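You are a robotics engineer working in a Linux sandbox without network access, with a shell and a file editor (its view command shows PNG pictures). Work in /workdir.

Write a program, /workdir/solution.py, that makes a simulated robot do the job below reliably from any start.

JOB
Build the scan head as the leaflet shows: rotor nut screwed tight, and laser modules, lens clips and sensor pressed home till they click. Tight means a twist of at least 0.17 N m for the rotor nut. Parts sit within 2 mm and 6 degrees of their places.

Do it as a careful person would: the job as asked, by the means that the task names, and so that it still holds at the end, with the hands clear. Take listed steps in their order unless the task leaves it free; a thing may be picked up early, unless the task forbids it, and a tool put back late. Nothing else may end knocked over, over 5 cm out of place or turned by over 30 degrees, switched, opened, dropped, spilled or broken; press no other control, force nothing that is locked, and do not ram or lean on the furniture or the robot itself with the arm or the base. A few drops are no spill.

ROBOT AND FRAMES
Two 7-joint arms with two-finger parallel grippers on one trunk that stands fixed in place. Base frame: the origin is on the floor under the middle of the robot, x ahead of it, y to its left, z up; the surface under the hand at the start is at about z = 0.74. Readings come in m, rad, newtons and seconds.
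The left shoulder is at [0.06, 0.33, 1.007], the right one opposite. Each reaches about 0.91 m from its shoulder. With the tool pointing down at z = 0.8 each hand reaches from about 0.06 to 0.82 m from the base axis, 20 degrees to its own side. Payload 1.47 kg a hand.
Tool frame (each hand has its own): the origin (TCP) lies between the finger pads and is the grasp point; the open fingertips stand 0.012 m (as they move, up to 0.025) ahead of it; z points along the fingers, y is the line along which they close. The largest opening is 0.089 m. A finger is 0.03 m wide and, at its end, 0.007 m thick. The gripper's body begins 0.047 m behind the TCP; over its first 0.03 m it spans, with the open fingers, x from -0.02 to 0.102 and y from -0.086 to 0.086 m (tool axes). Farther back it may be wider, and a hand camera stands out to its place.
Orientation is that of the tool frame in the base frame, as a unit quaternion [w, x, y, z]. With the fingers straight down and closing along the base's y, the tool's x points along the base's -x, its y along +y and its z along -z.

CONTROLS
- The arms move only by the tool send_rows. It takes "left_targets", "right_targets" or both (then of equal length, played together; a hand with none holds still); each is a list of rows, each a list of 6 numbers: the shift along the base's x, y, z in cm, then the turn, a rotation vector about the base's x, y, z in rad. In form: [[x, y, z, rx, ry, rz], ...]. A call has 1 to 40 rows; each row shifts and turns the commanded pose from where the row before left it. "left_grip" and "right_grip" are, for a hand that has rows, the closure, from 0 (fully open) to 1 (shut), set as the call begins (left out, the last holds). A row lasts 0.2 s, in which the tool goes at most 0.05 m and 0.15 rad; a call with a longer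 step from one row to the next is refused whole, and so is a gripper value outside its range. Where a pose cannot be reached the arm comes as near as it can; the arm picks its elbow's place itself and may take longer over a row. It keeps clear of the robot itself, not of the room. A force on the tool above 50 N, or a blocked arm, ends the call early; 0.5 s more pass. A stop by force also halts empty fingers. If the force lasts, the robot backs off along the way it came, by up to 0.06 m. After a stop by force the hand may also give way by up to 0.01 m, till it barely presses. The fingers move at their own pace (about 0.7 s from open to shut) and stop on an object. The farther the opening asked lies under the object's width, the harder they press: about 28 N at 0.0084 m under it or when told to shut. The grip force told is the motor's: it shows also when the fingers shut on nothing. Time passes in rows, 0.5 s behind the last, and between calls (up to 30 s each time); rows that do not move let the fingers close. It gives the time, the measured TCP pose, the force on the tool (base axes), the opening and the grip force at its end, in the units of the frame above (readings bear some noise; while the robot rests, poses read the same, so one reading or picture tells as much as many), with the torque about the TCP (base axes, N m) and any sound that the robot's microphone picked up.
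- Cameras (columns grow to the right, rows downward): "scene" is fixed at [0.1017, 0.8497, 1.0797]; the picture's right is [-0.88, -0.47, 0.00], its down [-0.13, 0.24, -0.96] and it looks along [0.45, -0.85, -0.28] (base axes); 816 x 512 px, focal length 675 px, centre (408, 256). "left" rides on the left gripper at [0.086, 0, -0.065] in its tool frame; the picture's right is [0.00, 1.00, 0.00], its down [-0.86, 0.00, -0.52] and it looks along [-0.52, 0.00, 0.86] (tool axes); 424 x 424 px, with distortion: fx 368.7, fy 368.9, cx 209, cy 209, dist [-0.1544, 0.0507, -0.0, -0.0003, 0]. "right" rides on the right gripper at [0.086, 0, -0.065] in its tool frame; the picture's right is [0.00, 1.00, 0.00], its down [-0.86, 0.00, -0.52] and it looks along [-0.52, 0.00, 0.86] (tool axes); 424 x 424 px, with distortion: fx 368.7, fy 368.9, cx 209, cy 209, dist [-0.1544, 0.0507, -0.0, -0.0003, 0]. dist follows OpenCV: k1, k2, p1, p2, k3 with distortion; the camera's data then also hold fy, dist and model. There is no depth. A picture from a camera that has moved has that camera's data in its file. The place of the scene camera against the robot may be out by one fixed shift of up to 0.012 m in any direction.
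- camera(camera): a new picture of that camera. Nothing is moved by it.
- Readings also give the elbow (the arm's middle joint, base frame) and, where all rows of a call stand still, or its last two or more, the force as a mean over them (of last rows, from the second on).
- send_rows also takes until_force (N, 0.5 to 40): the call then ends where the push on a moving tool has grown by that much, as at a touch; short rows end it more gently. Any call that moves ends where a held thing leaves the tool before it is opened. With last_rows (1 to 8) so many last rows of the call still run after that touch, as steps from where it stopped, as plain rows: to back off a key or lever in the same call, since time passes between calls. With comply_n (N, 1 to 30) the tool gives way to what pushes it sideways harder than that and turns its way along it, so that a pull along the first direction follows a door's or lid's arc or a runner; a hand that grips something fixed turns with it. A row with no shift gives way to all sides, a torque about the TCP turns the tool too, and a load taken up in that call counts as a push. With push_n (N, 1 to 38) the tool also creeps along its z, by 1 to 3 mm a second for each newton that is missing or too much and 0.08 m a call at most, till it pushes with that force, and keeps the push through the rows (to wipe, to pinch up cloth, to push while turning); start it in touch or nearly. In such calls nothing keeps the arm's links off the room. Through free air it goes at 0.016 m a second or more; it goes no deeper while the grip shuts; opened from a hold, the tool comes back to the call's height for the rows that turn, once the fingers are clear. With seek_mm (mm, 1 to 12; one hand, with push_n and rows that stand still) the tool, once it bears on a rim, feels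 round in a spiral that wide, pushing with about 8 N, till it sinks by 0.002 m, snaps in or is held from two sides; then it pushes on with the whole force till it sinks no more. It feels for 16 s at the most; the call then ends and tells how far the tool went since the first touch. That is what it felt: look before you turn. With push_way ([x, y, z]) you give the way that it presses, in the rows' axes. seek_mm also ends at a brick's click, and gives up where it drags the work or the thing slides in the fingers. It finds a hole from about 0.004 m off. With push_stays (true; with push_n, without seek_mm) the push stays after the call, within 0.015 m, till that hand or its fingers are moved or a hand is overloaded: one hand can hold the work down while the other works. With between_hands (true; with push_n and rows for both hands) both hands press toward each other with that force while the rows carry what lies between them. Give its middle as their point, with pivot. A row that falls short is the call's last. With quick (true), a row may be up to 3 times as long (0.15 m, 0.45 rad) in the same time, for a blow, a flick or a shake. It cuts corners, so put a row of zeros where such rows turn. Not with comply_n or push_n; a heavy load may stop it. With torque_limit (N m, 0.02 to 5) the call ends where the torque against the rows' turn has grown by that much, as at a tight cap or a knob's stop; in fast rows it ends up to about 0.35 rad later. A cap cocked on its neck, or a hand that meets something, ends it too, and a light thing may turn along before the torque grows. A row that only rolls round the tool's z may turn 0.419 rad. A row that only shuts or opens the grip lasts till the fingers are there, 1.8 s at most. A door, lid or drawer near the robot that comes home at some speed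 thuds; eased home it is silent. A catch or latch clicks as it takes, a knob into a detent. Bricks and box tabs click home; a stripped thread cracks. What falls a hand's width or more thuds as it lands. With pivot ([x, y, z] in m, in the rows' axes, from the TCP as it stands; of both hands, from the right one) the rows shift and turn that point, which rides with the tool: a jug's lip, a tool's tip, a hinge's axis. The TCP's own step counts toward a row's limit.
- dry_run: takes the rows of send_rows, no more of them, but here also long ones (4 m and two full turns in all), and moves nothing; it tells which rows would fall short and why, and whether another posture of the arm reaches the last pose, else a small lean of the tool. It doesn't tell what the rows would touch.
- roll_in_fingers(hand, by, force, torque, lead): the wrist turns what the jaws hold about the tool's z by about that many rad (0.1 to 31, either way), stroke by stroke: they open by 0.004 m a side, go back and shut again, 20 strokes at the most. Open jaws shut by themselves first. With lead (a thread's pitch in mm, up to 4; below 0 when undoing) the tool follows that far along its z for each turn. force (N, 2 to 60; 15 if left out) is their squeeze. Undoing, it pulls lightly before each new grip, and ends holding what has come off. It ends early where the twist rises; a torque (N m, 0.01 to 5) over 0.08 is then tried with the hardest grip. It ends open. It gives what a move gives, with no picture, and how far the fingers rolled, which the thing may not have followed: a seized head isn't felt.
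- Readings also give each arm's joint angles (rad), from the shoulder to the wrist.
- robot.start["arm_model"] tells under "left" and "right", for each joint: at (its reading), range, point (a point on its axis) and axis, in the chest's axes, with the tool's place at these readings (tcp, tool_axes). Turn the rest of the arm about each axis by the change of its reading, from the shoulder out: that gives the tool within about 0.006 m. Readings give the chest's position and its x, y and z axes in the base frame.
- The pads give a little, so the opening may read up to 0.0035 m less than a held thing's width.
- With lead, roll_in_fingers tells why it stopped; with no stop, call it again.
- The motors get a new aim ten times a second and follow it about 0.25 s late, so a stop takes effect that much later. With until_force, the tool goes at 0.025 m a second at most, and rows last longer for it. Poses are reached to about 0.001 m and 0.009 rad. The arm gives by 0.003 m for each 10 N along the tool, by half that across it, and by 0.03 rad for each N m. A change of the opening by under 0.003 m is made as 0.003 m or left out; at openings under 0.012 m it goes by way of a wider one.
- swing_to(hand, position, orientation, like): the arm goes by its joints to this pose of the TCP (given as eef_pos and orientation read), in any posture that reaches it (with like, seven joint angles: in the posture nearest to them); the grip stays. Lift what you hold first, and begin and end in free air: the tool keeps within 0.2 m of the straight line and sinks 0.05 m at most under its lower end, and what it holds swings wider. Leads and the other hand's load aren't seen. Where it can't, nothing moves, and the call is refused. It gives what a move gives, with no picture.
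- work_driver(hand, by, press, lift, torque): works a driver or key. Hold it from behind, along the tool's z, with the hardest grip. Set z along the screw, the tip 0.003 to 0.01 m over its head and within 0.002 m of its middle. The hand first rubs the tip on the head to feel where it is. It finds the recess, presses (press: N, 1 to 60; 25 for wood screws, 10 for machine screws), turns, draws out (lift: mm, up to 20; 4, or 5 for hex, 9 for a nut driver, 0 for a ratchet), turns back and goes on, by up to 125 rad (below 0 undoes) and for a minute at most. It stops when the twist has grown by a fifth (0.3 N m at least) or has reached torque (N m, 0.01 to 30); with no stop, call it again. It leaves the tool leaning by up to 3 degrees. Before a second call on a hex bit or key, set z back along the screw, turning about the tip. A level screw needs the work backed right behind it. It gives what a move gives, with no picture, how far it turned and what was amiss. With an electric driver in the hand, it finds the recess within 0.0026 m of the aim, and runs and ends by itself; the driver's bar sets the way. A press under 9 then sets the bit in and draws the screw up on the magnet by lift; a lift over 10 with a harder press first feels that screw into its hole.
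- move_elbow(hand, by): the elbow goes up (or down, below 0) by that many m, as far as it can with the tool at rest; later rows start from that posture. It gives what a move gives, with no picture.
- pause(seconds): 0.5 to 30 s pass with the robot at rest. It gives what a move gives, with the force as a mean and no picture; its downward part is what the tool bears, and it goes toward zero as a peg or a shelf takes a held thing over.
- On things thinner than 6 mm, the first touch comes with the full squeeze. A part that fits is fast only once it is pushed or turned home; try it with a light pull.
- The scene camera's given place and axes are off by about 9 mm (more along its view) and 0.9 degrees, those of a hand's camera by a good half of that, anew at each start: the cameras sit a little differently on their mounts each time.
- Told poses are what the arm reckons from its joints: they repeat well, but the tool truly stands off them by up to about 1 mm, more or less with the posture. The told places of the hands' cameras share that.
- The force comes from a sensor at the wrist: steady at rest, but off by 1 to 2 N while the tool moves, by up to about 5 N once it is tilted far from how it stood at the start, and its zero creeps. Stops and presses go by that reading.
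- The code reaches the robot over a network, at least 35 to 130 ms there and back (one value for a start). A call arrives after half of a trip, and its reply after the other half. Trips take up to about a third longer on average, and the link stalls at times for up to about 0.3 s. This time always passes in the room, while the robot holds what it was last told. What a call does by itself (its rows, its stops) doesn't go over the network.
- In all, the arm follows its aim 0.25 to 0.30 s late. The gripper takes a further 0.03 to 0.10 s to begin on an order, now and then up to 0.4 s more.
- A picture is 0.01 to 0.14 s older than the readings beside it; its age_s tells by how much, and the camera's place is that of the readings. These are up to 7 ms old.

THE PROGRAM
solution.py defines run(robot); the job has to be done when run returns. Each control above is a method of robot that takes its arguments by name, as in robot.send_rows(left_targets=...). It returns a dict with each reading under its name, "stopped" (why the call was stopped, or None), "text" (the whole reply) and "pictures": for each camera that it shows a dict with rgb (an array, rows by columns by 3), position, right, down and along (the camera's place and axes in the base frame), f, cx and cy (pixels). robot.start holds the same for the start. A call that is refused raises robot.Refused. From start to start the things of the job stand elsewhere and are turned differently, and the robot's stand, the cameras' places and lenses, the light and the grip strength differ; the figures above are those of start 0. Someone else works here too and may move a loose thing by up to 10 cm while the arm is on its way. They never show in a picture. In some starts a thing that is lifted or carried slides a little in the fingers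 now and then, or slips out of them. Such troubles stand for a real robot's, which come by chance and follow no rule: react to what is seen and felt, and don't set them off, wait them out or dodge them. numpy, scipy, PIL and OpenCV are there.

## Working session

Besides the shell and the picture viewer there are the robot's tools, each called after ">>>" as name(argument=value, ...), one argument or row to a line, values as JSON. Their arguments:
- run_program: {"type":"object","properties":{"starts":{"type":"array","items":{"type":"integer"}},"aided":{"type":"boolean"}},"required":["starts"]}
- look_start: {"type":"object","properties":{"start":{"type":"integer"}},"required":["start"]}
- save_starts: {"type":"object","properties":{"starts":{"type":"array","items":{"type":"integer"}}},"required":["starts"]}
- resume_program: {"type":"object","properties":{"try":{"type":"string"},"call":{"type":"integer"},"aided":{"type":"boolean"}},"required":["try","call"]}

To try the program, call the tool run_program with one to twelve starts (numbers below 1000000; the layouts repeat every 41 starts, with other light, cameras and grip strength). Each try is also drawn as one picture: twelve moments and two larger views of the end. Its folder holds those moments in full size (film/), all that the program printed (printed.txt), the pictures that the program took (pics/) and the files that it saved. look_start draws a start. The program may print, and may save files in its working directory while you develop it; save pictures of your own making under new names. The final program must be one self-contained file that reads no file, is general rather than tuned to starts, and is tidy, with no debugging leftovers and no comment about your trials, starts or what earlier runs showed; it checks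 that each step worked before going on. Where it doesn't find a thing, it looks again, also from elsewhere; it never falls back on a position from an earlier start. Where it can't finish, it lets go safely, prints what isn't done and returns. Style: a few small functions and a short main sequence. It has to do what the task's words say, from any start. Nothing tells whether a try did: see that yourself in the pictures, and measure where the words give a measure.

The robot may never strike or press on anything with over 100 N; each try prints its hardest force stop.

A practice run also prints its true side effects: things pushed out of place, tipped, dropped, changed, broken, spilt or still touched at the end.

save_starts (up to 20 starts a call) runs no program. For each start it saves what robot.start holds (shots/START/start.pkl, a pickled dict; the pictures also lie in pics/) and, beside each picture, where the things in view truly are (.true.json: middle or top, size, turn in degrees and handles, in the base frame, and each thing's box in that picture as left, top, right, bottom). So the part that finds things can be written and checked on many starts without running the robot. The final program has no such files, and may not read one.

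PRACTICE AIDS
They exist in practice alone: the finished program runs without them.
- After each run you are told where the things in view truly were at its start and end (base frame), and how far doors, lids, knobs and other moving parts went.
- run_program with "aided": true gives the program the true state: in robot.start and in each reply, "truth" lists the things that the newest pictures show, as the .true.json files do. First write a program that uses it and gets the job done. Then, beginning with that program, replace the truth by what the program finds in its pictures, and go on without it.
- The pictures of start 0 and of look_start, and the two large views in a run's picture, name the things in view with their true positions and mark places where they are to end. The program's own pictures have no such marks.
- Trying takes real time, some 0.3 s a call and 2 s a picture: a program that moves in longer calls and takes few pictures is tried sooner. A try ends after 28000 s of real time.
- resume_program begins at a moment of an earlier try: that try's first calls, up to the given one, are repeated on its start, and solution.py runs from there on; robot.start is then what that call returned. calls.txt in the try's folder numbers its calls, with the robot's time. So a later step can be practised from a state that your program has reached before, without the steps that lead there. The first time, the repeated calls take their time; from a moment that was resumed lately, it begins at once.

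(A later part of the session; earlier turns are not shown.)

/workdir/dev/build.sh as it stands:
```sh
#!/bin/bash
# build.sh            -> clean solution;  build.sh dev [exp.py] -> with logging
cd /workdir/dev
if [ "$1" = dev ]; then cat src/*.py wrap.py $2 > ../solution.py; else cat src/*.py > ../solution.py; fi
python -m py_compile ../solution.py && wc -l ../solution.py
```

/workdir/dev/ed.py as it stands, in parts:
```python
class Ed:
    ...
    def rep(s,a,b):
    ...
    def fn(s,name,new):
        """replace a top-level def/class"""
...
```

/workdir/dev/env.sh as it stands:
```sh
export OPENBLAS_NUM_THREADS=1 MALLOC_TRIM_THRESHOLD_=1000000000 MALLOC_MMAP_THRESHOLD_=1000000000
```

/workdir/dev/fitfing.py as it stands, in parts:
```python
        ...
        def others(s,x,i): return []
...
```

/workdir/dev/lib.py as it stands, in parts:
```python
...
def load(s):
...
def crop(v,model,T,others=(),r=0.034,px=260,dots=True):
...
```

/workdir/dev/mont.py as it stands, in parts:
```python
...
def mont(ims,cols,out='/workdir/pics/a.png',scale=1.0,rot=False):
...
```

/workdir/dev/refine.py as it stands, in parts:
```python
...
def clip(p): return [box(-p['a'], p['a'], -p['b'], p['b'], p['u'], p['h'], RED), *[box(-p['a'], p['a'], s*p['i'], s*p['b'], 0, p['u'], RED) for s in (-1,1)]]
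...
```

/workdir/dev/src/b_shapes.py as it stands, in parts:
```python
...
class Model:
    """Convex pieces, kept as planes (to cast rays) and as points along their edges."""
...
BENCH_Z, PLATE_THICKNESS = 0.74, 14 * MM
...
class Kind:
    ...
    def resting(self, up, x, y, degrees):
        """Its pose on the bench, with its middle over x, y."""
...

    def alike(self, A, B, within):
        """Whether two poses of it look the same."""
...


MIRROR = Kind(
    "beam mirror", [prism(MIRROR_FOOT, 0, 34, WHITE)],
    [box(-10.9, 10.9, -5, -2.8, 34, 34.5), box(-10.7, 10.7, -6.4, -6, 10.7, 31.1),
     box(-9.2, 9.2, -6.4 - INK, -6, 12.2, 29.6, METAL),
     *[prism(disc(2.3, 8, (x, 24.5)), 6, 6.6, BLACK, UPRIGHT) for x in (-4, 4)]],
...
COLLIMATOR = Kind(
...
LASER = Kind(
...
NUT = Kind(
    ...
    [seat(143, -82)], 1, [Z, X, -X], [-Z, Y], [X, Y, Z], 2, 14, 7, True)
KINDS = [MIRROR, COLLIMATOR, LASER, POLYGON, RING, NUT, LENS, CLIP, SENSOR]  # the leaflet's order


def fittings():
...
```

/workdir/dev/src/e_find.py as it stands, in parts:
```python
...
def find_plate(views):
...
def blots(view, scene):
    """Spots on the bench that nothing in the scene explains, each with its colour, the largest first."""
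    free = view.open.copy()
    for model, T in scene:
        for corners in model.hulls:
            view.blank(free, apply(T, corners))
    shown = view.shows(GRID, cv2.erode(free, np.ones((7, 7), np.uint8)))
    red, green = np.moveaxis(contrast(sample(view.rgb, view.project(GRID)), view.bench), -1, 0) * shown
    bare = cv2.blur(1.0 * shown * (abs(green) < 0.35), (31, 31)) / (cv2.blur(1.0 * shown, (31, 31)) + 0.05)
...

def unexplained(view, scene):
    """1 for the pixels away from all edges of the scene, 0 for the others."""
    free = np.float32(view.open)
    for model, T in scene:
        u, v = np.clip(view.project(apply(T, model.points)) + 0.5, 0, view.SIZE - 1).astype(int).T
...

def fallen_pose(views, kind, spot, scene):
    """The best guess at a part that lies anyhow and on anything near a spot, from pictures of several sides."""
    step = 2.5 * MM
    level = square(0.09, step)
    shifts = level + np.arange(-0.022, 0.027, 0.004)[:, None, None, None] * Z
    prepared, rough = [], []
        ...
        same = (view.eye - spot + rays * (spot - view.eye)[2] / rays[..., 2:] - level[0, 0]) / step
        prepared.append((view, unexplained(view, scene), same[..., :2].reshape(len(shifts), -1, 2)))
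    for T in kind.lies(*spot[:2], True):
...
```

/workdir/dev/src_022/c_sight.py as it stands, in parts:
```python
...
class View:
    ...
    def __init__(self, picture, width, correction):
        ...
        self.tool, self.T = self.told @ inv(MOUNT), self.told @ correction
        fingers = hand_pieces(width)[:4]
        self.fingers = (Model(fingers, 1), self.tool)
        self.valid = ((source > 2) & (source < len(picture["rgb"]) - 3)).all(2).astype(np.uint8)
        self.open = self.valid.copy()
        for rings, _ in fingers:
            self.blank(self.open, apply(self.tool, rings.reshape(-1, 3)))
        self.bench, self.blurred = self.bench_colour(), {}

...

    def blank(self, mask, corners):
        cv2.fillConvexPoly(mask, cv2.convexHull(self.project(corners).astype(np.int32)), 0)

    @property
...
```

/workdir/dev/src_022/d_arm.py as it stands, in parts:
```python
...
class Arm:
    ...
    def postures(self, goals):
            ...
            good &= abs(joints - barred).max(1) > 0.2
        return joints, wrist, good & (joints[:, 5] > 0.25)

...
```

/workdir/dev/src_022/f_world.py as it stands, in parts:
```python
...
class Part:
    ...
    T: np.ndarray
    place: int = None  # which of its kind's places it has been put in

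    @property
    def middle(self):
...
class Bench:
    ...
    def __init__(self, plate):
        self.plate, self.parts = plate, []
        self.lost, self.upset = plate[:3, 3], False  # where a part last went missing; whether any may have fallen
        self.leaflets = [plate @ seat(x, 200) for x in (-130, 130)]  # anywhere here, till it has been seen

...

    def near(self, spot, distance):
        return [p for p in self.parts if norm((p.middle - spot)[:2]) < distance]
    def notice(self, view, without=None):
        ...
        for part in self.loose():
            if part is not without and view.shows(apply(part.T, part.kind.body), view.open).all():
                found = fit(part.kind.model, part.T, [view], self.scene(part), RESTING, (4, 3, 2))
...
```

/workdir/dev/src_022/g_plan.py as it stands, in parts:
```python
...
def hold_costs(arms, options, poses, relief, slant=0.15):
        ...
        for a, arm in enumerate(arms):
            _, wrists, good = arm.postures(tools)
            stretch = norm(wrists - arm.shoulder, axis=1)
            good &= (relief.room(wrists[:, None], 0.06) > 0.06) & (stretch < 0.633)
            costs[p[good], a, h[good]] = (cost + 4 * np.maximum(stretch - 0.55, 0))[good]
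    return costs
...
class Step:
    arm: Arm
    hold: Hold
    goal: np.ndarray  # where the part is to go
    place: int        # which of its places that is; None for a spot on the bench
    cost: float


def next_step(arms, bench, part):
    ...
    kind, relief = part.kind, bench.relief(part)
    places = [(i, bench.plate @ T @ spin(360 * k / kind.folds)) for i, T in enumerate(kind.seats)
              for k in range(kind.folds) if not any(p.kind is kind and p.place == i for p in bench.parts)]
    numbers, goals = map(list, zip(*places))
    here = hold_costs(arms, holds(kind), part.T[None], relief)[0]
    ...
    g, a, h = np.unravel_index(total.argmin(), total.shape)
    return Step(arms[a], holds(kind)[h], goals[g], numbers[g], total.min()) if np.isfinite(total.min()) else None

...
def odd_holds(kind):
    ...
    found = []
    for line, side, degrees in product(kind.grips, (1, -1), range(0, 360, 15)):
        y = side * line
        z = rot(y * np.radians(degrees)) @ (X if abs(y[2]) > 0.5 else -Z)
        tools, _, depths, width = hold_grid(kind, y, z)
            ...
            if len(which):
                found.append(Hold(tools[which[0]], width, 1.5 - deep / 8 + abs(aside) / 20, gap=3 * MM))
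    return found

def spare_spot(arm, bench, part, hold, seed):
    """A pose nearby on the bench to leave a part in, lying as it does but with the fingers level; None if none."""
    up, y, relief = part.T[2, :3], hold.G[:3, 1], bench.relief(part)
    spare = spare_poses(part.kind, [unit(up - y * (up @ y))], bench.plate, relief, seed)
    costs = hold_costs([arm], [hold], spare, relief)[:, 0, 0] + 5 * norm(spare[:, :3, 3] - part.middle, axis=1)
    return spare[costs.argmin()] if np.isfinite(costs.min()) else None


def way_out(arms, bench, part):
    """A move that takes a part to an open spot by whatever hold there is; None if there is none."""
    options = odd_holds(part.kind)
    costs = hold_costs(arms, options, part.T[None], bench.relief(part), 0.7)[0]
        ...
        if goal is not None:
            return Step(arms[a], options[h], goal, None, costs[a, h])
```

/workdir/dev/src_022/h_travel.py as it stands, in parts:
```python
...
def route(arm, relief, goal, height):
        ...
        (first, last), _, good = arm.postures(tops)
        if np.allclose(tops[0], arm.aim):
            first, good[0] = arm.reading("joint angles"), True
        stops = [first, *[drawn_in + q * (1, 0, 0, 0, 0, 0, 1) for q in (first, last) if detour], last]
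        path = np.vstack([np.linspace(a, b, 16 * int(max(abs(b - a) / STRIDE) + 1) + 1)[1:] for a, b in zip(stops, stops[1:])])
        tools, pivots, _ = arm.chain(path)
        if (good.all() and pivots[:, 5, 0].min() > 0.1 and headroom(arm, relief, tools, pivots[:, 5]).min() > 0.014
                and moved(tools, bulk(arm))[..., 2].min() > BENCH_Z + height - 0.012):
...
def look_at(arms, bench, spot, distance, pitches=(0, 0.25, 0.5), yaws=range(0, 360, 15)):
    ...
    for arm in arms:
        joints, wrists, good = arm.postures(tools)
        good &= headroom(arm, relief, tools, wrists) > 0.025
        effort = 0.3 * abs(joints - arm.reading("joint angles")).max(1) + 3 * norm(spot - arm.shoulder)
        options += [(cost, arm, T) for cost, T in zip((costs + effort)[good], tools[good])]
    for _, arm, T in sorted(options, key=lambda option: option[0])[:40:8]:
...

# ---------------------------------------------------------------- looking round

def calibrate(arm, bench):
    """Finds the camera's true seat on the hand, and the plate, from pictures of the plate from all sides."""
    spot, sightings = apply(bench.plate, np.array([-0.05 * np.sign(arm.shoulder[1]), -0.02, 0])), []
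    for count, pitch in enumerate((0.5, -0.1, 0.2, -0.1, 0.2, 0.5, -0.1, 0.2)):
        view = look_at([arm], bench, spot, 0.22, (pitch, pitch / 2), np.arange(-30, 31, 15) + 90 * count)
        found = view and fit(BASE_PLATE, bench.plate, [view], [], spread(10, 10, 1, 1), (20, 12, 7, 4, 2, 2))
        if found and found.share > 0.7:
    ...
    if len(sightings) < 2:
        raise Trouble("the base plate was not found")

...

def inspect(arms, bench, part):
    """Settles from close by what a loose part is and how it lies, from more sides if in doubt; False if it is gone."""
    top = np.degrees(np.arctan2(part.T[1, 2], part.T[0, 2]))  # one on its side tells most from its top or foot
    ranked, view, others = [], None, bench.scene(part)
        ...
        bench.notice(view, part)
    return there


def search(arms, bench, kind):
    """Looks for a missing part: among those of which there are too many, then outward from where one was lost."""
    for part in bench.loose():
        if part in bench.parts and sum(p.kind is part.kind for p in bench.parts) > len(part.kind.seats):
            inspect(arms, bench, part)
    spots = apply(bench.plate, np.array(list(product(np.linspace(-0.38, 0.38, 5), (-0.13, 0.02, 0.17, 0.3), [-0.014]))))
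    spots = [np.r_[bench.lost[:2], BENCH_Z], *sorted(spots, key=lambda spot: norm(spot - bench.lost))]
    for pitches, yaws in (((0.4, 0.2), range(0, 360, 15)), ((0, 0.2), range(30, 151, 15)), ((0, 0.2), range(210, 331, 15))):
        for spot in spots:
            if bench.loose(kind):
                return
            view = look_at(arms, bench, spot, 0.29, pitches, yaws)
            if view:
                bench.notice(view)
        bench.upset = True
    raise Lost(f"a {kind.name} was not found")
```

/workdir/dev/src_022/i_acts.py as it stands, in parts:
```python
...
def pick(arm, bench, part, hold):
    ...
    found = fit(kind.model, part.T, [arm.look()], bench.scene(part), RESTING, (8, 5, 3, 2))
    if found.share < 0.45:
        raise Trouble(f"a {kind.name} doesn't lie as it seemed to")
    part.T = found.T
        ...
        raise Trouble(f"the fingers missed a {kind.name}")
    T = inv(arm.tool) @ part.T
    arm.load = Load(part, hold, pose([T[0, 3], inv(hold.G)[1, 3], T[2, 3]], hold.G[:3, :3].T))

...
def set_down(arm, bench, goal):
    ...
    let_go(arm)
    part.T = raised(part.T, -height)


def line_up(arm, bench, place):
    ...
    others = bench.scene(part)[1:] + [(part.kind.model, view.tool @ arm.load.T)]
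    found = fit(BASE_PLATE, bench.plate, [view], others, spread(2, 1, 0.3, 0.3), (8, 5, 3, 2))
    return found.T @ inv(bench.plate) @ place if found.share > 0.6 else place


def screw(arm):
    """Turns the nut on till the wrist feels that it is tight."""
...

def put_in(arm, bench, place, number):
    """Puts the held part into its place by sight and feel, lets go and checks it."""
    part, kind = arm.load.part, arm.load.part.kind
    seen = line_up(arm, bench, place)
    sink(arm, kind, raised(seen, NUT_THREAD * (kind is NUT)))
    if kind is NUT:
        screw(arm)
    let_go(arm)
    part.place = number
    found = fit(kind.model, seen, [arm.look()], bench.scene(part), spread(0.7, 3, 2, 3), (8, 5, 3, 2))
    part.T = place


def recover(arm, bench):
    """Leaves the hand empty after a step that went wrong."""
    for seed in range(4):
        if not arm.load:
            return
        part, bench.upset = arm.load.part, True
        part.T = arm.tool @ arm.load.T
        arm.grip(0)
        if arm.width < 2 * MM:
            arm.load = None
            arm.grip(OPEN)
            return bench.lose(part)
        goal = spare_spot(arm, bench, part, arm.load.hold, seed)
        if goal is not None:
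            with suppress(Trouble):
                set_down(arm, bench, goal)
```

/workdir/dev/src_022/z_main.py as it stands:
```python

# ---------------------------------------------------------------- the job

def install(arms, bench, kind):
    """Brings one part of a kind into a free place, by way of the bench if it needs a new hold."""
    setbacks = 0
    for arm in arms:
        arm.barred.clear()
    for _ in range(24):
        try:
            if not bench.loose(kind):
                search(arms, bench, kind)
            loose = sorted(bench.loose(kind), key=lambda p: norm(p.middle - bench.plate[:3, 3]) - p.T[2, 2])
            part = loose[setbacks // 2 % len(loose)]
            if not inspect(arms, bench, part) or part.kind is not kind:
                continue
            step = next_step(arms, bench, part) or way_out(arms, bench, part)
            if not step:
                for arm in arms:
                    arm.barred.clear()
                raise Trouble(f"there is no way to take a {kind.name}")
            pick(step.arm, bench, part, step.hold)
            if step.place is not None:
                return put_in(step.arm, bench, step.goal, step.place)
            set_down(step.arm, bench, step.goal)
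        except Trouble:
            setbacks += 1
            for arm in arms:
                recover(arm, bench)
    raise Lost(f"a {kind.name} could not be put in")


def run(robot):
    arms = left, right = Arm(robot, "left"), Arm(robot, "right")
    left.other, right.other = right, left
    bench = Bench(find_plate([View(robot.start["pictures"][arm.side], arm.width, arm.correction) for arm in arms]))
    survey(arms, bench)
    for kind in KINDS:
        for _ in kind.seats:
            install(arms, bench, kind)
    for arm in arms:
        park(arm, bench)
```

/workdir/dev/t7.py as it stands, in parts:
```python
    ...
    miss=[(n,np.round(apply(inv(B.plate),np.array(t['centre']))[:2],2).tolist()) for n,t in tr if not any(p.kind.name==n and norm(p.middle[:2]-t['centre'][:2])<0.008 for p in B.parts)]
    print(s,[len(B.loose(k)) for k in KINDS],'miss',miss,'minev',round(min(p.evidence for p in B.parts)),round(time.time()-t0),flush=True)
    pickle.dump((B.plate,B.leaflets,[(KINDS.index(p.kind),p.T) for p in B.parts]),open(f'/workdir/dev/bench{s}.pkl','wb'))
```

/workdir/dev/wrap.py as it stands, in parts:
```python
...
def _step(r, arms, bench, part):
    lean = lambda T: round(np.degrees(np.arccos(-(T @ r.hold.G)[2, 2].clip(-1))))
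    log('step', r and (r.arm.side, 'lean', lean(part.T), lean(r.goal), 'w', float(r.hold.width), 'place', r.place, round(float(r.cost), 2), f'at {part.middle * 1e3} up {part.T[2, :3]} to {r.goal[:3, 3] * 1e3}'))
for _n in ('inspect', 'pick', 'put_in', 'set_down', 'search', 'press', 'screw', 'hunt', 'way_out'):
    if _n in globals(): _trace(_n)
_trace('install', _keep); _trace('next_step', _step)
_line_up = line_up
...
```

```bash
cd /workdir/dev; . ./env.sh; cat > t24.py <<'E'
from t19 import *
RR={**pickle.load(open('/tmp/R0.pkl','rb')),**pickle.load(open('/tmp/R14.pkl','rb'))}; pickle.dump(RR,open('droppose.pkl','wb'))
class R: pass
for i,T in sorted(RR.items()):
    d=D[i]; b,V=setup(d); t=truth(d,b); kind=KIND[d['kind']]; r=R(); r.start=d['state']['start']; arms=Arm(r,'left'),Arm(r,'right')
    if i in (15,26): T=kind.resting(X if i==15 else Y,*t['centre'][:2],t['yaw']); print('leaflet frame',apply(inv(b.leaflets[0]),np.array(t['centre']))*1e3)
    p=Part(kind,T); b.parts.append(p); t0=time.time()
    c=hold_costs(arms,odd_holds(kind),T[None],b.relief(p),0.7)[0]; t1=time.time()
    s=way_out(arms,b,p)
    print(i,kind.name[:6],len(odd_holds(kind)),np.isfinite(c).sum(),f'{t1-t0:.1f}+{time.time()-t1:.1f}s',s and (round(s.cost,2),round(s.hold.cost,2),float(s.hold.width),(T@s.hold.G)[2,:3],s.goal[2,:3]),flush=True)
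E
python t24.py
```

```text
0 collim 2764 540 1.8+1.1s (np.float64(0.0), 0.0, 0.032, array([ 0.  , -0.01, -1.  ]), array([ 1., -0.,  0.]))
1 laser  1920 0 1.1+0.6s None
2 polygo 3744 307 1.9+1.3s (np.float64(0.03), 0.0, 0.0499, array([ 0.01,  0.05, -1.  ]), array([ 0.25, -0.1 ,  0.96]))
3 long s 1912 188 1.8+0.7s (np.float64(0.43), 0.0, 0.0238, array([-0.62, -0.11, -0.78]), array([0.15, 0.  , 0.99]))
4 sensor 2814 26 1.8+1.2s (np.float64(1.89), 1.1, 0.03, array([-0.16, -0.02, -0.99]), array([-0.99,  0.16,  0.  ]))
5 rotor  6096 475 3.9+2.0s (np.float64(0.21), 0.0, 0.0234, array([ 0.01, -0.02, -1.  ]), array([-0.01,  0.01,  1.  ]))
6 beam m 2736 0 1.5+0.7s None
7 polygo 3744 234 1.1+1.2s (np.float64(0.06), 0.0, 0.0499, array([ 0.09, -0.  , -1.  ]), array([ 0.32, -0.13,  0.94]))
8 lens c 1880 205 1.2+0.7s (np.float64(0.02), 0.0, 0.0138, array([-0.03,  0.03, -1.  ]), array([0.  , 0.03, 1.  ]))
9 sensor 2814 21 0.7+0.8s (np.float64(1.64), 1.48, 0.018, array([ 0.27,  0.02, -0.96]), array([0.  , 1.  , 0.01]))
10 collim 2764 174 0.8+1.0s (np.float64(0.88), 0.88, 0.024, array([ 0.,  0., -1.]), array([ 0.,  0., -1.]))
11 laser  1920 380 0.6+0.7s (np.float64(0.01), 0.0, 0.03, array([-0.  ,  0.01, -1.  ]), array([-1., -0.,  0.]))
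12 clamp  5760 102 3.2+2.3s (np.float64(1.14), 1.12, 0.0262, array([-0.01, -0.03, -1.  ]), array([-0.01, -0.01,  1.  ]))
13 long s 1912 7 0.8+0.7s (np.float64(1.75), 1.43, 0.026, array([-0.52, -0.  , -0.85]), array([-0.03,  1.  ,  0.  ]))
14 sensor 2814 370 0.9+1.2s (np.float64(0.01), 0.0, 0.03, array([ 0.  , -0.02, -1.  ]), array([-0.,  1., -0.]))
leaflet frame [138.14 -16.25  -1.47]
15 rotor  6096 38 2.1+1.7s (np.float64(1.35), 0.88, 0.016, array([ 0.71, -0.  , -0.71]), array([1., 0., 0.]))
16 beam m 2736 165 0.8+1.0s (np.float64(0.82), 0.8, 0.028, array([ 0.01, -0.03, -1.  ]), array([ 0.  , -1.  , -0.01]))
17 laser  1920 347 0.7+0.9s (np.float64(0.0), 0.0, 0.03, array([-0.  ,  0.01, -1.  ]), array([ 1.,  0., -0.]))
18 polygo 3744 343 1.3+1.5s (np.float64(0.51), 0.5, 0.0499, array([ 0.  , -0.01, -1.  ]), array([0., 0., 1.]))
19 long s 1912 318 0.7+0.9s (np.float64(0.02), 0.0, 0.0238, array([-0.04,  0.01, -1.  ]), array([0.3 , 0.  , 0.95]))
21 collim 2764 494 1.0+1.2s (np.float64(0.04), 0.0, 0.0138, array([-0.07, -0.  , -1.  ]), array([0.95, 0.  , 0.32]))
22 laser  1920 320 0.7+0.9s (np.float64(0.0), 0.0, 0.02, array([-0.,  0., -1.]), array([ 0.,  0., -1.]))
23 polygo 3744 198 1.2+1.3s (np.float64(0.57), 0.5, 0.0499, array([-0.,  0., -1.]), array([0., 0., 1.]))
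24 long s 1912 119 0.5+0.8s (np.float64(0.71), 0.0, 0.0238, array([ 0.  ,  0.01, -1.  ]), array([0., 0., 1.]))
25 sensor 2814 22 0.7+0.8s (np.float64(1.24), 0.88, 0.03, array([ 0.57,  0.03, -0.82]), array([0.94, 0.33, 0.  ]))
leaflet frame [158.9  -17.01  -7.79]
26 beam m 2736 0 0.6+0.6s None
```

```bash
cd /workdir/dev; . ./env.sh; cat > t25.py <<'E'
from t19 import *
RR=pickle.load(open('droppose.pkl','rb')); ims=[]
for i in (1,6,26):
    d=D[i]; b,V=setup(d); t=truth(d,b); kind=KIND[d['kind']]; T=RR[i]
    if i==26: T=kind.resting(Y,*t['centre'][:2],t['yaw'])
    p=Part(kind,T); b.parts.append(p); r=b.relief(); c=r.cells(p.middle)
    im=cv2.getRectSubPix(np.clip((r.maps[0]-BENCH_Z)*4500,0,255).astype('u1'),(100,100),(float(c[0]),float(c[1])))
    ims.append(cv2.cvtColor(cv2.resize(im,(300,300),interpolation=0),cv2.COLOR_GRAY2RGB))
    for v in V[:4]: ims.append(crop(v,kind.model,T,b.scene(p),r=0.06,px=300,dots=False))
mont(ims,5)
E
python t25.py
```

```text
(no output)
```

View /workdir/pics/a.png

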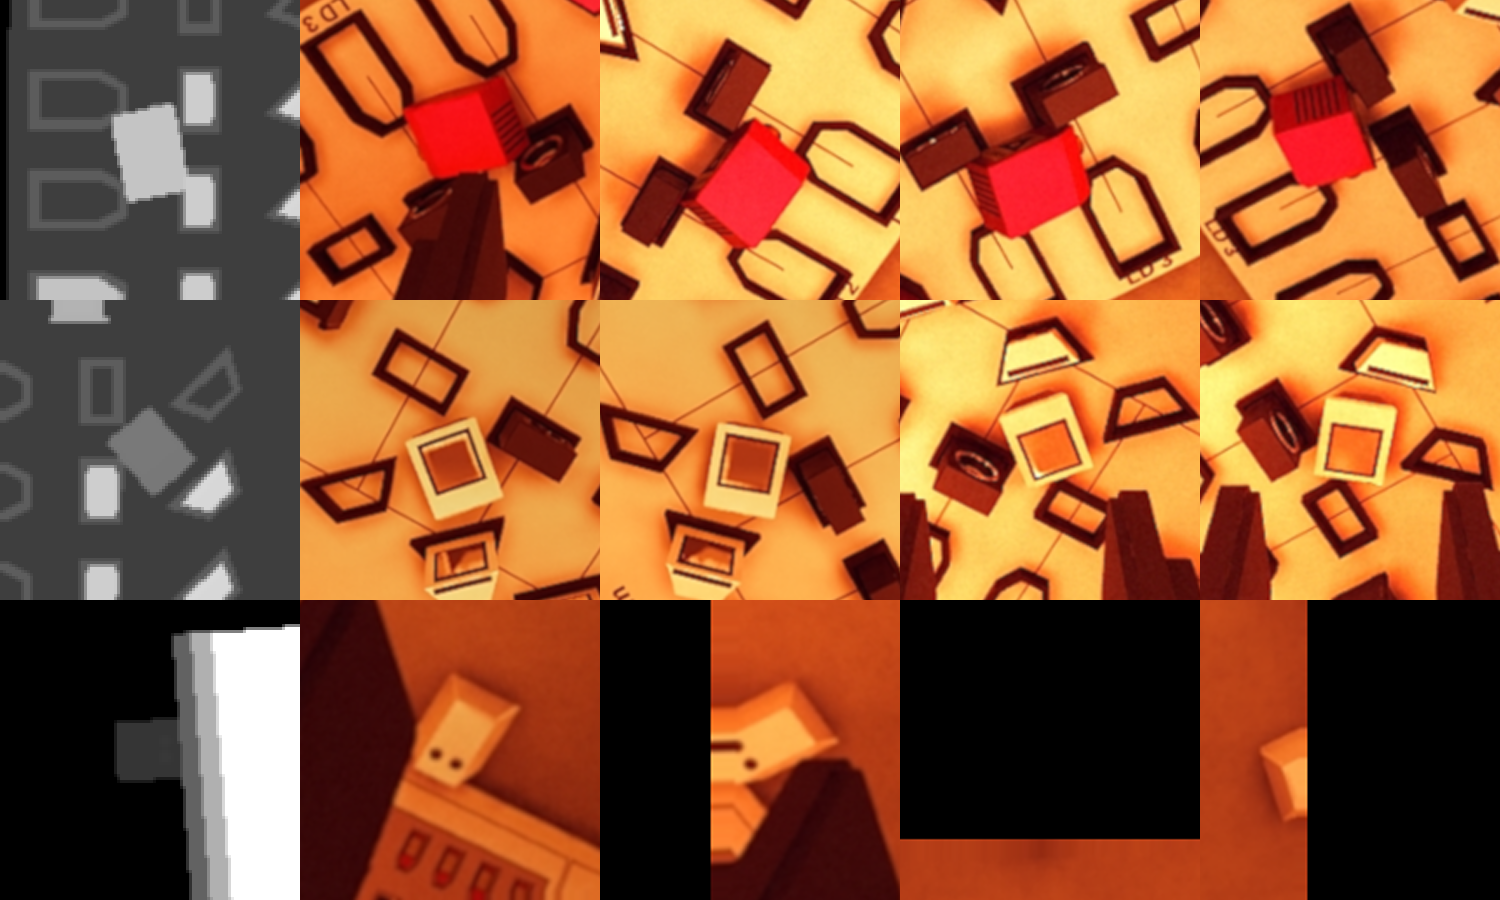

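```bash
cd /workdir/dev; . ./env.sh; python - <<'E'
from ed import Ed
Ed('src/d_arm.py').rep('''return joints, wrist, good & (joints[:, 5] > 0.25)''','''return joints, wrist, good & (joints[:, 5] > 0.25) & (joints[:, 0] < 1.25)''')

Ed('src/b_shapes.py').rep('''    def alike(self''','''    def lies_flat(self, T):
        """Whether in this pose it rests on the bare bench."""
        return max((self.rests + self.falls) @ T[2, :3]) > 0.994 and apply(T, self.body)[:, 2].min() < BENCH_Z + 3 * MM

    def alike(self''')

Ed('src/e_find.py').rep('def fallen_pose(views, kind, spot, scene):','def fallen_pose(views, kind, spot, reach, scene):').rep('''    step = 2.5 * MM
    level = square(0.09, step)
''','''    step = max(reach / 36, 1.5 * MM)
    level = square(reach, step)
''')

e=Ed('src/f_world.py')
e.rep('''    place: int = None  # which of its kind's places it has been put in
''','''    place: int = None      # which of its kind's places it has been put in
    perched: bool = False  # whether it lies askew, or on something
''').rep('''        self.lost, self.upset = plate[:3, 3], False  # where a part last went missing; whether any may have fallen
''','''        self.lost = plate[:3, 3]               # where a part last went missing
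        self.upset, self.jolted = False, []    # whether any may have fallen; those in place that it may have hit
''').rep('''    def near(self''','''    def surplus(self, kind):
        return sum(p.kind is kind for p in self.parts) - len(kind.seats)

    def free(self, kind):
        """The numbers of a kind's places that are still empty."""
        return [i for i in range(len(kind.seats)) if not any(p.kind is kind and p.place == i for p in self.parts)]

    def due(self):
        """The kinds of the parts that are still to go in, in their order."""
        return [kind for kind in KINDS for _ in self.free(kind)]

    def near(self''').rep('''            if part is not without and view.shows(''','''            if part is not without and not part.perched and view.shows(''')

e=Ed('src/g_plan.py')
e.rep('''    places = [(i, bench.plate @ T @ spin(360 * k / kind.folds)) for i, T in enumerate(kind.seats)
              for k in range(kind.folds) if not any(p.kind is kind and p.place == i for p in bench.parts)]
''','''    places = [(i, bench.plate @ kind.seats[i] @ spin(360 * k / kind.folds))
              for i in bench.free(kind) for k in range(kind.folds)]
''').rep('''            _, wrists, good = arm.postures(tools)
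            stretch = norm(wrists - arm.shoulder, axis=1)
            good &= (relief.room(wrists[:, None], 0.06) > 0.06) & (stretch < 0.633)
''','''            joints, wrists, good = arm.postures(tools)
            stretch = norm(wrists - arm.shoulder, axis=1)
            good &= (relief.room(wrists[:, None], 0.06) > 0.06) & (stretch < 0.633) & (abs(joints[:, 6]) < 2.85)
''').rep('''    arm: Arm
    hold: Hold
    goal''','''    arm: Arm
    part: Part
    hold: Hold
    goal''').rep('''    place: int        # which of its places that is; None for a spot on the bench
    cost: float
''','''    place: int        # which of its places that is; None for a spot on the bench
''').rep('Step(arms[a], holds(kind)[h], goals[g], numbers[g], total.min())','Step(arms[a], part, holds(kind)[h], goals[g], numbers[g])'
).rep('Step(arms[a], options[h], goal, None, costs[a, h])','Step(arms[a], part, options[h], goal, None)'
).rep('''    for line, side, degrees in product(kind.grips, (1, -1), range(0, 360, 15)):
        y = side * line
''','''    for line, side, degrees in product(kind.grips + [Y] * (kind is LASER), (1, -1), range(0, 360, 15)):
        y, poor = side * line, kind is LASER and line is Y  # its emitter gives a poor hold
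''').rep('1.5 - deep / 8 + abs(aside) / 20, gap','1.5 - deep / 8 + abs(aside) / 20 + poor, gap')
e.fn('spare_spot','''
def spare_spot(arm, bench, part, hold, seed):
    """A pose nearby on the bench to leave a part in with this hold, flat if that can be; None if there is none."""
    up, y, relief = part.T[2, :3], hold.G[:3, 1], bench.relief(part)
    flat = [face for face in (X, Y, Z, -X, -Y, -Z) if face @ up > 0.7 and abs(face @ y) < 0.1]
    for face in flat + [unit(up - y * (up @ y))]:
        spare = spare_poses(part.kind, [face], bench.plate, relief, seed)
        costs = hold_costs([arm], [hold], spare, relief)[:, 0, 0] + 5 * norm(spare[:, :3, 3] - part.middle, axis=1)
        if np.isfinite(costs.min()):
            return spare[costs.argmin()]
''')

e=Ed('src/h_travel.py')
e.rep('''        if np.allclose(tops[0], arm.aim):
            first, good[0] = arm.reading("joint angles"), True
''','''        if np.allclose(tops[0], arm.aim):
            first = arm.reading("joint angles")
''').rep('if (good.all() and','if (good[1] and')
e.rep('''def calibrate(arm, bench):''','''def first_sight(arms):
    """The plate's rough pose, from where the hands start, high over the bench, or else from round there."""
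    views = []
    for shift in (0 * Y, 0.12 * Y, -0.24 * Y, 0.12 * Y - 0.1 * X):
        for arm in arms:
            check(arm.move(pose(shift) @ arm.aim))
            views.append(arm.look())
        plate = find_plate(views)
        if any(fit(BASE_PLATE, plate, [view], [], ROUGHLY, FROM_AFAR).evidence > 10 for view in views):
            return plate
    raise Lost("the base plate was not found")


def calibrate(arm, bench):''').rep('spread(10, 10, 1, 1), (20, 12, 7, 4, 2, 2))','ROUGHLY, FROM_AFAR)').rep('''        raise Trouble("the base plate was not found")''','''        raise Lost("the base plate was not seen clearly")''').rep('''# ---------------------------------------------------------------- looking round

''','''# ---------------------------------------------------------------- looking round

ROUGHLY, FROM_AFAR = spread(10, 10, 1, 1), (20, 12, 7, 4, 2, 2)


''')
e.rep('''def inspect(arms, bench, part):
    """Settles from close by what a loose part is and how it lies, from more sides if in doubt; False if it is gone."""
''','''def plate_seen(view, bench, others):
    """The plate's pose as one picture shows it."""
    found = fit(BASE_PLATE, bench.plate, [view], others, spread(2, 1, 0.3, 0.3), (8, 5, 3, 2))
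    return found.T if found.share > 0.6 else bench.plate


def all_round(arms, bench, spot):
    """Pictures of a spot from four sides, their poses put right by the plate that they show."""
    views = [look_at(arms, bench, spot, 0.25, (0.25, 0.1, 0.45), range(yaw - 30, yaw + 31, 15)) for yaw in (0, 90, 180, 270)]
    for view in filter(None, views):
        view.T = bench.plate @ inv(plate_seen(view, bench, bench.scene()[1:])) @ view.T
    return list(filter(None, views))


def hunt(arms, bench, kind, spot, reach):
    """Notes and returns a part that lies anyhow within reach of a spot, on the plate too; None if there is none."""
    spot = np.r_[spot[:2], BENCH_Z + 0.028]
    views = all_round(arms, bench, spot)
    found = len(views) > 1 and fallen_pose(views, kind, spot, reach, bench.scene())
    if found and found.evidence > 4:
        bench.parts.append(Part(kind, found.T, perched=not kind.lies_flat(found.T)))
        return bench.parts[-1]


def sits_right(part, views, bench, place):
    found = fit(part.kind.model, place, views, bench.scene(part), spread(2, 2, 6, 3), (6, 4, 3, 2, 2))
    shift = apply(found.T, part.kind.middle) - apply(place, part.kind.middle)
    return found.evidence >= 0 and norm(shift) < 1.8 * MM and norm(offset(found.T, place)[3:]) < np.radians(4.5)


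def review(arms, bench, parts):
    """Looks whether parts sit right in their places; those that don't are to be taken out again."""
    views = all_round(arms, bench, np.mean([part.middle for part in parts], 0))
    for part in parts:
        if views and not sits_right(part, views, bench, part.T):
            part.place, part.perched = None, True


def inspect(arms, bench, part):
    """Settles from close by what a loose part is and how it lies, from more sides if in doubt; None if it is gone."""
    if part.perched:
        bench.lose(part)
        return hunt(arms, bench, part.kind, part.middle, 0.025)
''').rep('''    return there

''','''    return part if there else None

''')
e.fn('search','''
def search(arms, bench, kind):
    """Looks for a missing part: among those of which there are too many, then outward from where one was lost."""
    spots = apply(bench.plate, np.array(list(product(np.linspace(-0.38, 0.38, 5), (-0.13, 0.02, 0.17, 0.3), [-0.014]))))
    spots = [np.r_[bench.lost[:2], BENCH_Z], *sorted(spots, key=lambda spot: norm(spot - bench.lost))]
    for part in bench.loose():
        if part in bench.parts and bench.surplus(part.kind) > 0 > bench.surplus(kind):
            inspect(arms, bench, part)
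    for pitches, yaws in (((0.4, 0.2), range(0, 360, 15)), ((0, 0.2), range(30, 151, 15)), ((0, 0.2), range(210, 331, 15))):
        for count, spot in enumerate(spots):
            if bench.surplus(kind) >= 0:
                return
            view = look_at(arms, bench, spot, 0.29, pitches, yaws)
            if view:
                bench.notice(view)
            if bench.upset and bench.surplus(kind) < 0 and count < 12:
                hunt(arms, bench, kind, spot, 0.1)
        bench.upset = True
    if bench.surplus(kind) < 0:
        raise Lost(f"a {kind.name} was not found")
''')

e=Ed('src/i_acts.py')
e.rep('''    if found.share < 0.45:
''','''    if found.share < 0.45 and found.expected > 10:
''').rep('''    part.T = raised(part.T, -height)
''','''    part.T, part.perched = raised(part.T, -height), False
''').rep('''    found = fit(BASE_PLATE, bench.plate, [view], others, spread(2, 1, 0.3, 0.3), (8, 5, 3, 2))
    return found.T @ inv(bench.plate) @ place if found.share > 0.6 else place
''','''    return plate_seen(view, bench, others) @ inv(bench.plate) @ place
''')
e.fn('screw','''
def screw(arm, place):
    """Turns the nut down till the wrist feels that it is tight; takes it off again if it doesn't get there."""
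    for _ in range(4):
        stopped = arm.call("roll_in_fingers", hand=arm.side, by=22, force=25, torque=NUT_TWIST, lead=NUT_PITCH)
        arm.aim = arm.tool
        if "torque asked" in (stopped or "") and above(arm, place) < 3 * MM:
            return
    for _ in range(3):
        if arm.width > arm.load.hold.width + 3 * MM:
            arm.call("roll_in_fingers", hand=arm.side, by=-31, force=40, lead=-NUT_PITCH)
            arm.aim = arm.tool
    raise Trouble("the rotor nut did not get tight")
''')
e.fn('put_in','''
def put_in(arm, bench, place, number):
    """Puts the held part into its place by sight and feel, lets go and checks it."""
    part, kind = arm.load.part, arm.load.part.kind
    seen = line_up(arm, bench, place)
    sink(arm, kind, raised(seen, NUT_THREAD * (kind is NUT)))
    if kind is NUT:
        screw(arm, seen)
    let_go(arm)
    part.T, part.place = place, number
    if not (kind.clicks or kind is NUT or sits_right(part, [arm.look()], bench, seen)):
        review([arm, arm.other], bench, [part])
''')
e.fn('recover','''
def recover(arm, bench):
    """Leaves the hand empty after a step that went wrong, and finds what has slipped out of it."""
    part, bench.upset = arm.load.part, True
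    for seed in range(4):
        part.T = arm.tool @ arm.load.T
        arm.grip(0)
        if arm.width < 2 * MM:
            let_go(arm)
            bench.lose(part)
            bench.jolted = [p for p in bench.near(bench.lost, 0.09) if p.place is not None and p.kind in (MIRROR, COLLIMATOR)]
            return hunt([arm, arm.other], bench, part.kind, bench.lost, 0.09)
        goal = spare_spot(arm, bench, part, arm.load.hold, seed)
        if goal is not None:
            with suppress(Trouble):
                return set_down(arm, bench, goal)
    arm.move(raised(arm.aim, BENCH_Z - part.middle[2]), until_force=3)
    let_go(arm)
    part.perched = True
''')
open('src/z_main.py','w').write('''

# ---------------------------------------------------------------- the job

def next_part(arms, bench, turn):
    """The part to move next, freshly seen: one that has fallen on something, or else one that is due."""
    if bench.jolted and not any(part.perched for part in bench.parts):
        review(arms, bench, [part for part in bench.jolted if part.place is not None] or bench.jolted)
        bench.jolted = []
    kind = bench.due()[0]
    if bench.surplus(kind) < 0:
        search(arms, bench, kind)
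    parts = [part for part in bench.parts if part.perched] or sorted(
        bench.loose(kind), key=lambda part: norm(part.middle - bench.plate[:3, 3]) - part.T[2, 2])
    part = inspect(arms, bench, parts[turn % len(parts)])
    return part if part and (part.perched or part.kind is kind) else None


def making_room(arms, bench, part):
    """A move that takes away the nearest thing that may hem a part in; None if there is none."""
    for other in sorted(bench.near(part.middle, part.kind.radius + 0.04), key=lambda p: norm(p.middle - part.middle)):
        if other is not part and other in bench.parts and (other.place is None or other.kind in (MIRROR, COLLIMATOR)):
            other.perched |= other.place is not None
            other = inspect(arms, bench, other)
            return other and way_out(arms, bench, other)


def advance(arms, bench, turn):
    """Makes one move: a part goes into its place, or onto the bench for a better hold."""
    part = next_part(arms, bench, turn)
    if not part:
        return
    step = (not part.perched and next_step(arms, bench, part)) or way_out(arms, bench, part) or making_room(arms, bench, part)
    if not step:
        for arm in arms:
            arm.barred.clear()
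        raise Trouble(f"there is no way to take a {part.kind.name}")
    pick(step.arm, bench, step.part, step.hold)
    if step.place is None:
        set_down(step.arm, bench, step.goal)
    else:
        put_in(step.arm, bench, step.goal, step.place)


def install(arms, bench):
    """Gets one more part into its place, trying again where a move goes wrong."""
    due, setbacks = len(bench.due()), 0
    for _ in range(30):
        try:
            advance(arms, bench, setbacks // 2)
        except Trouble:
            setbacks += 1
            for arm in arms:
                if arm.load:
                    recover(arm, bench)
        if len(bench.due()) < due:
            for arm in arms:
                arm.barred.clear()
            return
    raise Lost(f"a {bench.due()[0].name} could not be put in")


def run(robot):
    arms = left, right = Arm(robot, "left"), Arm(robot, "right")
    left.other, right.other, bench = right, left, None
    try:
        bench = Bench(first_sight(arms))
        survey(arms, bench)
        while bench.due():
            install(arms, bench)
    except (Lost, Trouble) as reason:
        print(f"Stopped: {reason}. Not put in:", ", ".join(kind.name for kind in (bench.due() if bench else KINDS)))
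    for arm in arms if bench else []:
        with suppress(Trouble):
            park(arm, bench)
''')
e=Ed('wrap.py')
e.rep('''    lean = lambda''','''    if not r: return log('step None')
    lean = lambda''').rep('''r.place, round(float(r.cost), 2), f''','''r.place, round(float(r.hold.cost), 2), f''').rep('''('inspect', 'pick', 'put_in', 'set_down', 'search', 'press', 'screw', 'hunt', 'way_out')''','''('inspect', 'pick', 'put_in', 'set_down', 'search', 'screw', 'review', 'making_room', 'recover', 'drag')''').rep('''_trace('next_step', _step)''','''_trace('next_step', _step); _trace('way_out', _step)
def _hunted(r, arms, bench, kind, spot, reach):
    t = r and _S.truth and min(_S.truth, key=lambda t: norm(r.middle - t['centre']))
    log('HUNT', kind.name, reach, r and (r.middle * 1e3, r.T[2, :3], r.perched), t and ((r.middle - t['centre']) * 1e3, t['tilt']))
_trace('hunt', _hunted)
_fp = fallen_pose
def fallen_pose(*a):
    r = _fp(*a); log(f'fallen views={len(a[0])} ev={r.evidence:.1f} share={r.share:.2f}'); return r
_sr = sits_right
def sits_right(*a):
    r = _sr(*a)
    if not r: log('NOTRIGHT', a[0].kind.name, len(a[1]))
    return r''')
E
grep -n "barred" src/*.py
```

```text
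src/d_arm.py:19:        self.other, self.load, self.parked, self.barred, self.heard = None, None, False, [], ""
src/d_arm.py:63:        for barred in self.barred:
src/d_arm.py:64:            good &= abs(joints - barred).max(1) > 0.2
src/h_travel.py:61:    arm.barred.append(arm.postures(goal[None])[0][0])
src/i_acts.py:31:        arm.barred.append(arm.reading("joint angles"))
src/z_main.py:36:            arm.barred.clear()
src/z_main.py:58:                arm.barred.clear()
```

```bash
cd /workdir/dev; . ./env.sh; python - <<'E'
from ed import Ed
e=Ed('src/z_main.py')
e.fn('making_room','''
def making_room(arms, bench, part):
    """A move that takes away the nearest part that may hem another in and isn't fast; None if there is none."""
    for other in sorted(bench.near(part.middle, part.kind.radius + 0.04), key=lambda p: norm(p.middle - part.middle))[1:]:
        if other.place is None or other.kind in UNFASTENED:
            other = other if other.place is not None else other in bench.parts and inspect(arms, bench, other)
            step = other and way_out(arms, bench, other)
            if step:
                return step
''')
e.rep('''    if bench.jolted and not any(part.perched for part in bench.parts):
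        review(arms, bench, [part for part in bench.jolted if part.place is not None] or bench.jolted)
        bench.jolted = []
''','''    if not any(part.perched for part in bench.parts):
        review(arms, bench, [part for part in bench.jolted if part.place is not None])
        bench.jolted = []
''')
Ed('src/b_shapes.py').rep('''# the leaflet's order
''','''# the leaflet's order
UNFASTENED = (MIRROR, COLLIMATOR)                                            # these only stand in their sockets
''')
Ed('src/h_travel.py').rep('''    views = all_round(arms, bench, np.mean([part.middle for part in parts], 0))
''','''    views = parts and all_round(arms, bench, np.mean([part.middle for part in parts], 0))
''').rep('fallen_pose(views, kind, spot, reach, bench.scene())','fallen_pose(views, kind, spot, reach, bench.scene(), bench.furniture())')
Ed('src/i_acts.py').rep('''[p for p in bench.near(bench.lost, 0.09) if p.place is not None and p.kind in (MIRROR, COLLIMATOR)]''','''[near for near in bench.near(bench.lost, 0.09) if near.kind in UNFASTENED]''').rep('''    T = inv(arm.tool) @ part.T
''','''    T, part.place = inv(arm.tool) @ part.T, None
''').rep('def screw(arm, place):','def screw(arm):').rep('screw(arm, seen)','screw(arm)').rep('''    for _ in range(4):
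        stopped = arm.call("roll''','''    start = arm.tool
    for _ in range(4):
        stopped = arm.call("roll''').rep('''        if "torque asked" in (stopped or "") and above(arm, place) < 3 * MM:
            return
''','''        if "torque asked" in (stopped or "") and offset(start, arm.tool)[2] > 0.4 * NUT_THREAD:
            return
''')
e=Ed('src/e_find.py')
e.rep('def fallen_pose(views, kind, spot, reach, scene):','def fallen_pose(views, kind, spot, reach, scene, furniture):').rep('unexplained(view, scene), same','unexplained(view, scene, furniture), same').rep('''def unexplained(view, scene):
    """1 for the pixels away from all edges of the scene, 0 for the others."""
    free = np.float32(view.open)
''','''def unexplained(view, scene, furniture):
    """1 for the pixels clear of the furniture and of all edges of the scene, 0 for the others."""
    free = np.float32(view.clear_of(furniture))
''').rep('''    free = view.open.copy()
    for model, T in scene:
        for corners in model.hulls:
            view.blank(free, apply(T, corners))
    shown = view.shows(GRID, cv2.erode(free, np.ones((7, 7), np.uint8)))
''','''    shown = view.shows(GRID, cv2.erode(view.clear_of(scene), np.ones((7, 7), np.uint8)))
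''')
e=Ed('src/c_sight.py')
e.rep('''        fingers = hand_pieces(width)[:4]
        self.fingers = (Model(fingers, 1), self.tool)
''','''        self.fingers = (Model(hand_pieces(width)[:4], 1), self.tool)
''').rep('''        self.open = self.valid.copy()
        for rings, _ in fingers:
            self.blank(self.open, apply(self.tool, rings.reshape(-1, 3)))
''','''        self.open = self.clear_of([])
''').rep('''    def blank(self, mask, corners):
        cv2.fillConvexPoly(mask, cv2.convexHull(self.project(corners).astype(np.int32)), 0)
''','''    def clear_of(self, scene):
        """1 for the pixels that show neither the fingers nor anything of the scene, 0 for the others."""
        mask = self.valid.copy()
        for model, T in [self.fingers, *scene]:
            for corners in model.hulls:
                cv2.fillConvexPoly(mask, cv2.convexHull(self.project(apply(T, corners)).astype(np.int32)), 0)
        return mask
''')
E
cat > x3.py <<'E'
_swing = Arm.swing
_rng = None
def _dropping(arm, goal, joints):
    global _rng
    _rng = _rng or np.random.default_rng(int(_S.bench.plate[0, 3] * 1e7) if _S.bench else 0)
    stopped = _swing(arm, goal, joints)
    if arm.load and not stopped and _rng.random() < 0.11:
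        log('INJECT drop', arm.load.part.kind.name, (arm.tool @ arm.load.T)[:3, 3] * 1e3)
        way = np.r_[_rng.normal(0, .008, 2), 0]
        arm.send([pose(way * k) @ arm.aim for k in (1, 2)], **{arm.side + '_grip': float(max(0, 1 - (arm.width + .012) / OPEN))})
        return 'injected drop'
    return stopped
Arm.swing = _dropping
E
sed -i "s/min(p.evidence for p in B.parts)/0/" t7.py; (python t7.py 0 1 2 3 4 5 > /tmp/a.txt 2>&1 & python t7.py 6 7 8 9 10 11 > /tmp/b.txt 2>&1; wait); cat /tmp/a.txt /tmp/b.txt; ./build.sh dev x3.py
```

```text
0 [4, 4, 4, 1, 1, 1, 1, 2, 1] miss [] minev 0 20
1 [4, 4, 4, 1, 1, 1, 1, 2, 1] miss [] minev 0 26
2 [4, 4, 4, 1, 1, 1, 1, 2, 1] miss [] minev 0 19
3 [4, 4, 4, 1, 1, 1, 1, 2, 1] miss [] minev 0 19
4 [4, 4, 4, 1, 1, 1, 1, 2, 1] miss [] minev 0 19
5 [4, 4, 4, 1, 1, 1, 1, 2, 1] miss [] minev 0 15
6 [4, 4, 4, 1, 1, 1, 1, 2, 1] miss [] minev 0 19
7 [4, 4, 4, 1, 1, 1, 1, 2, 1] miss [] minev 0 18
8 [4, 4, 4, 1, 1, 1, 1, 2, 1] miss [] minev 0 19
9 [4, 4, 4, 1, 1, 1, 1, 2, 1] miss [] minev 0 14
10 [4, 4, 4, 1, 1, 1, 1, 2, 1] miss [] minev 0 25
11 [4, 4, 4, 1, 1, 1, 1, 2, 1] miss [] minev 0 14
1582 ../solution.py
```

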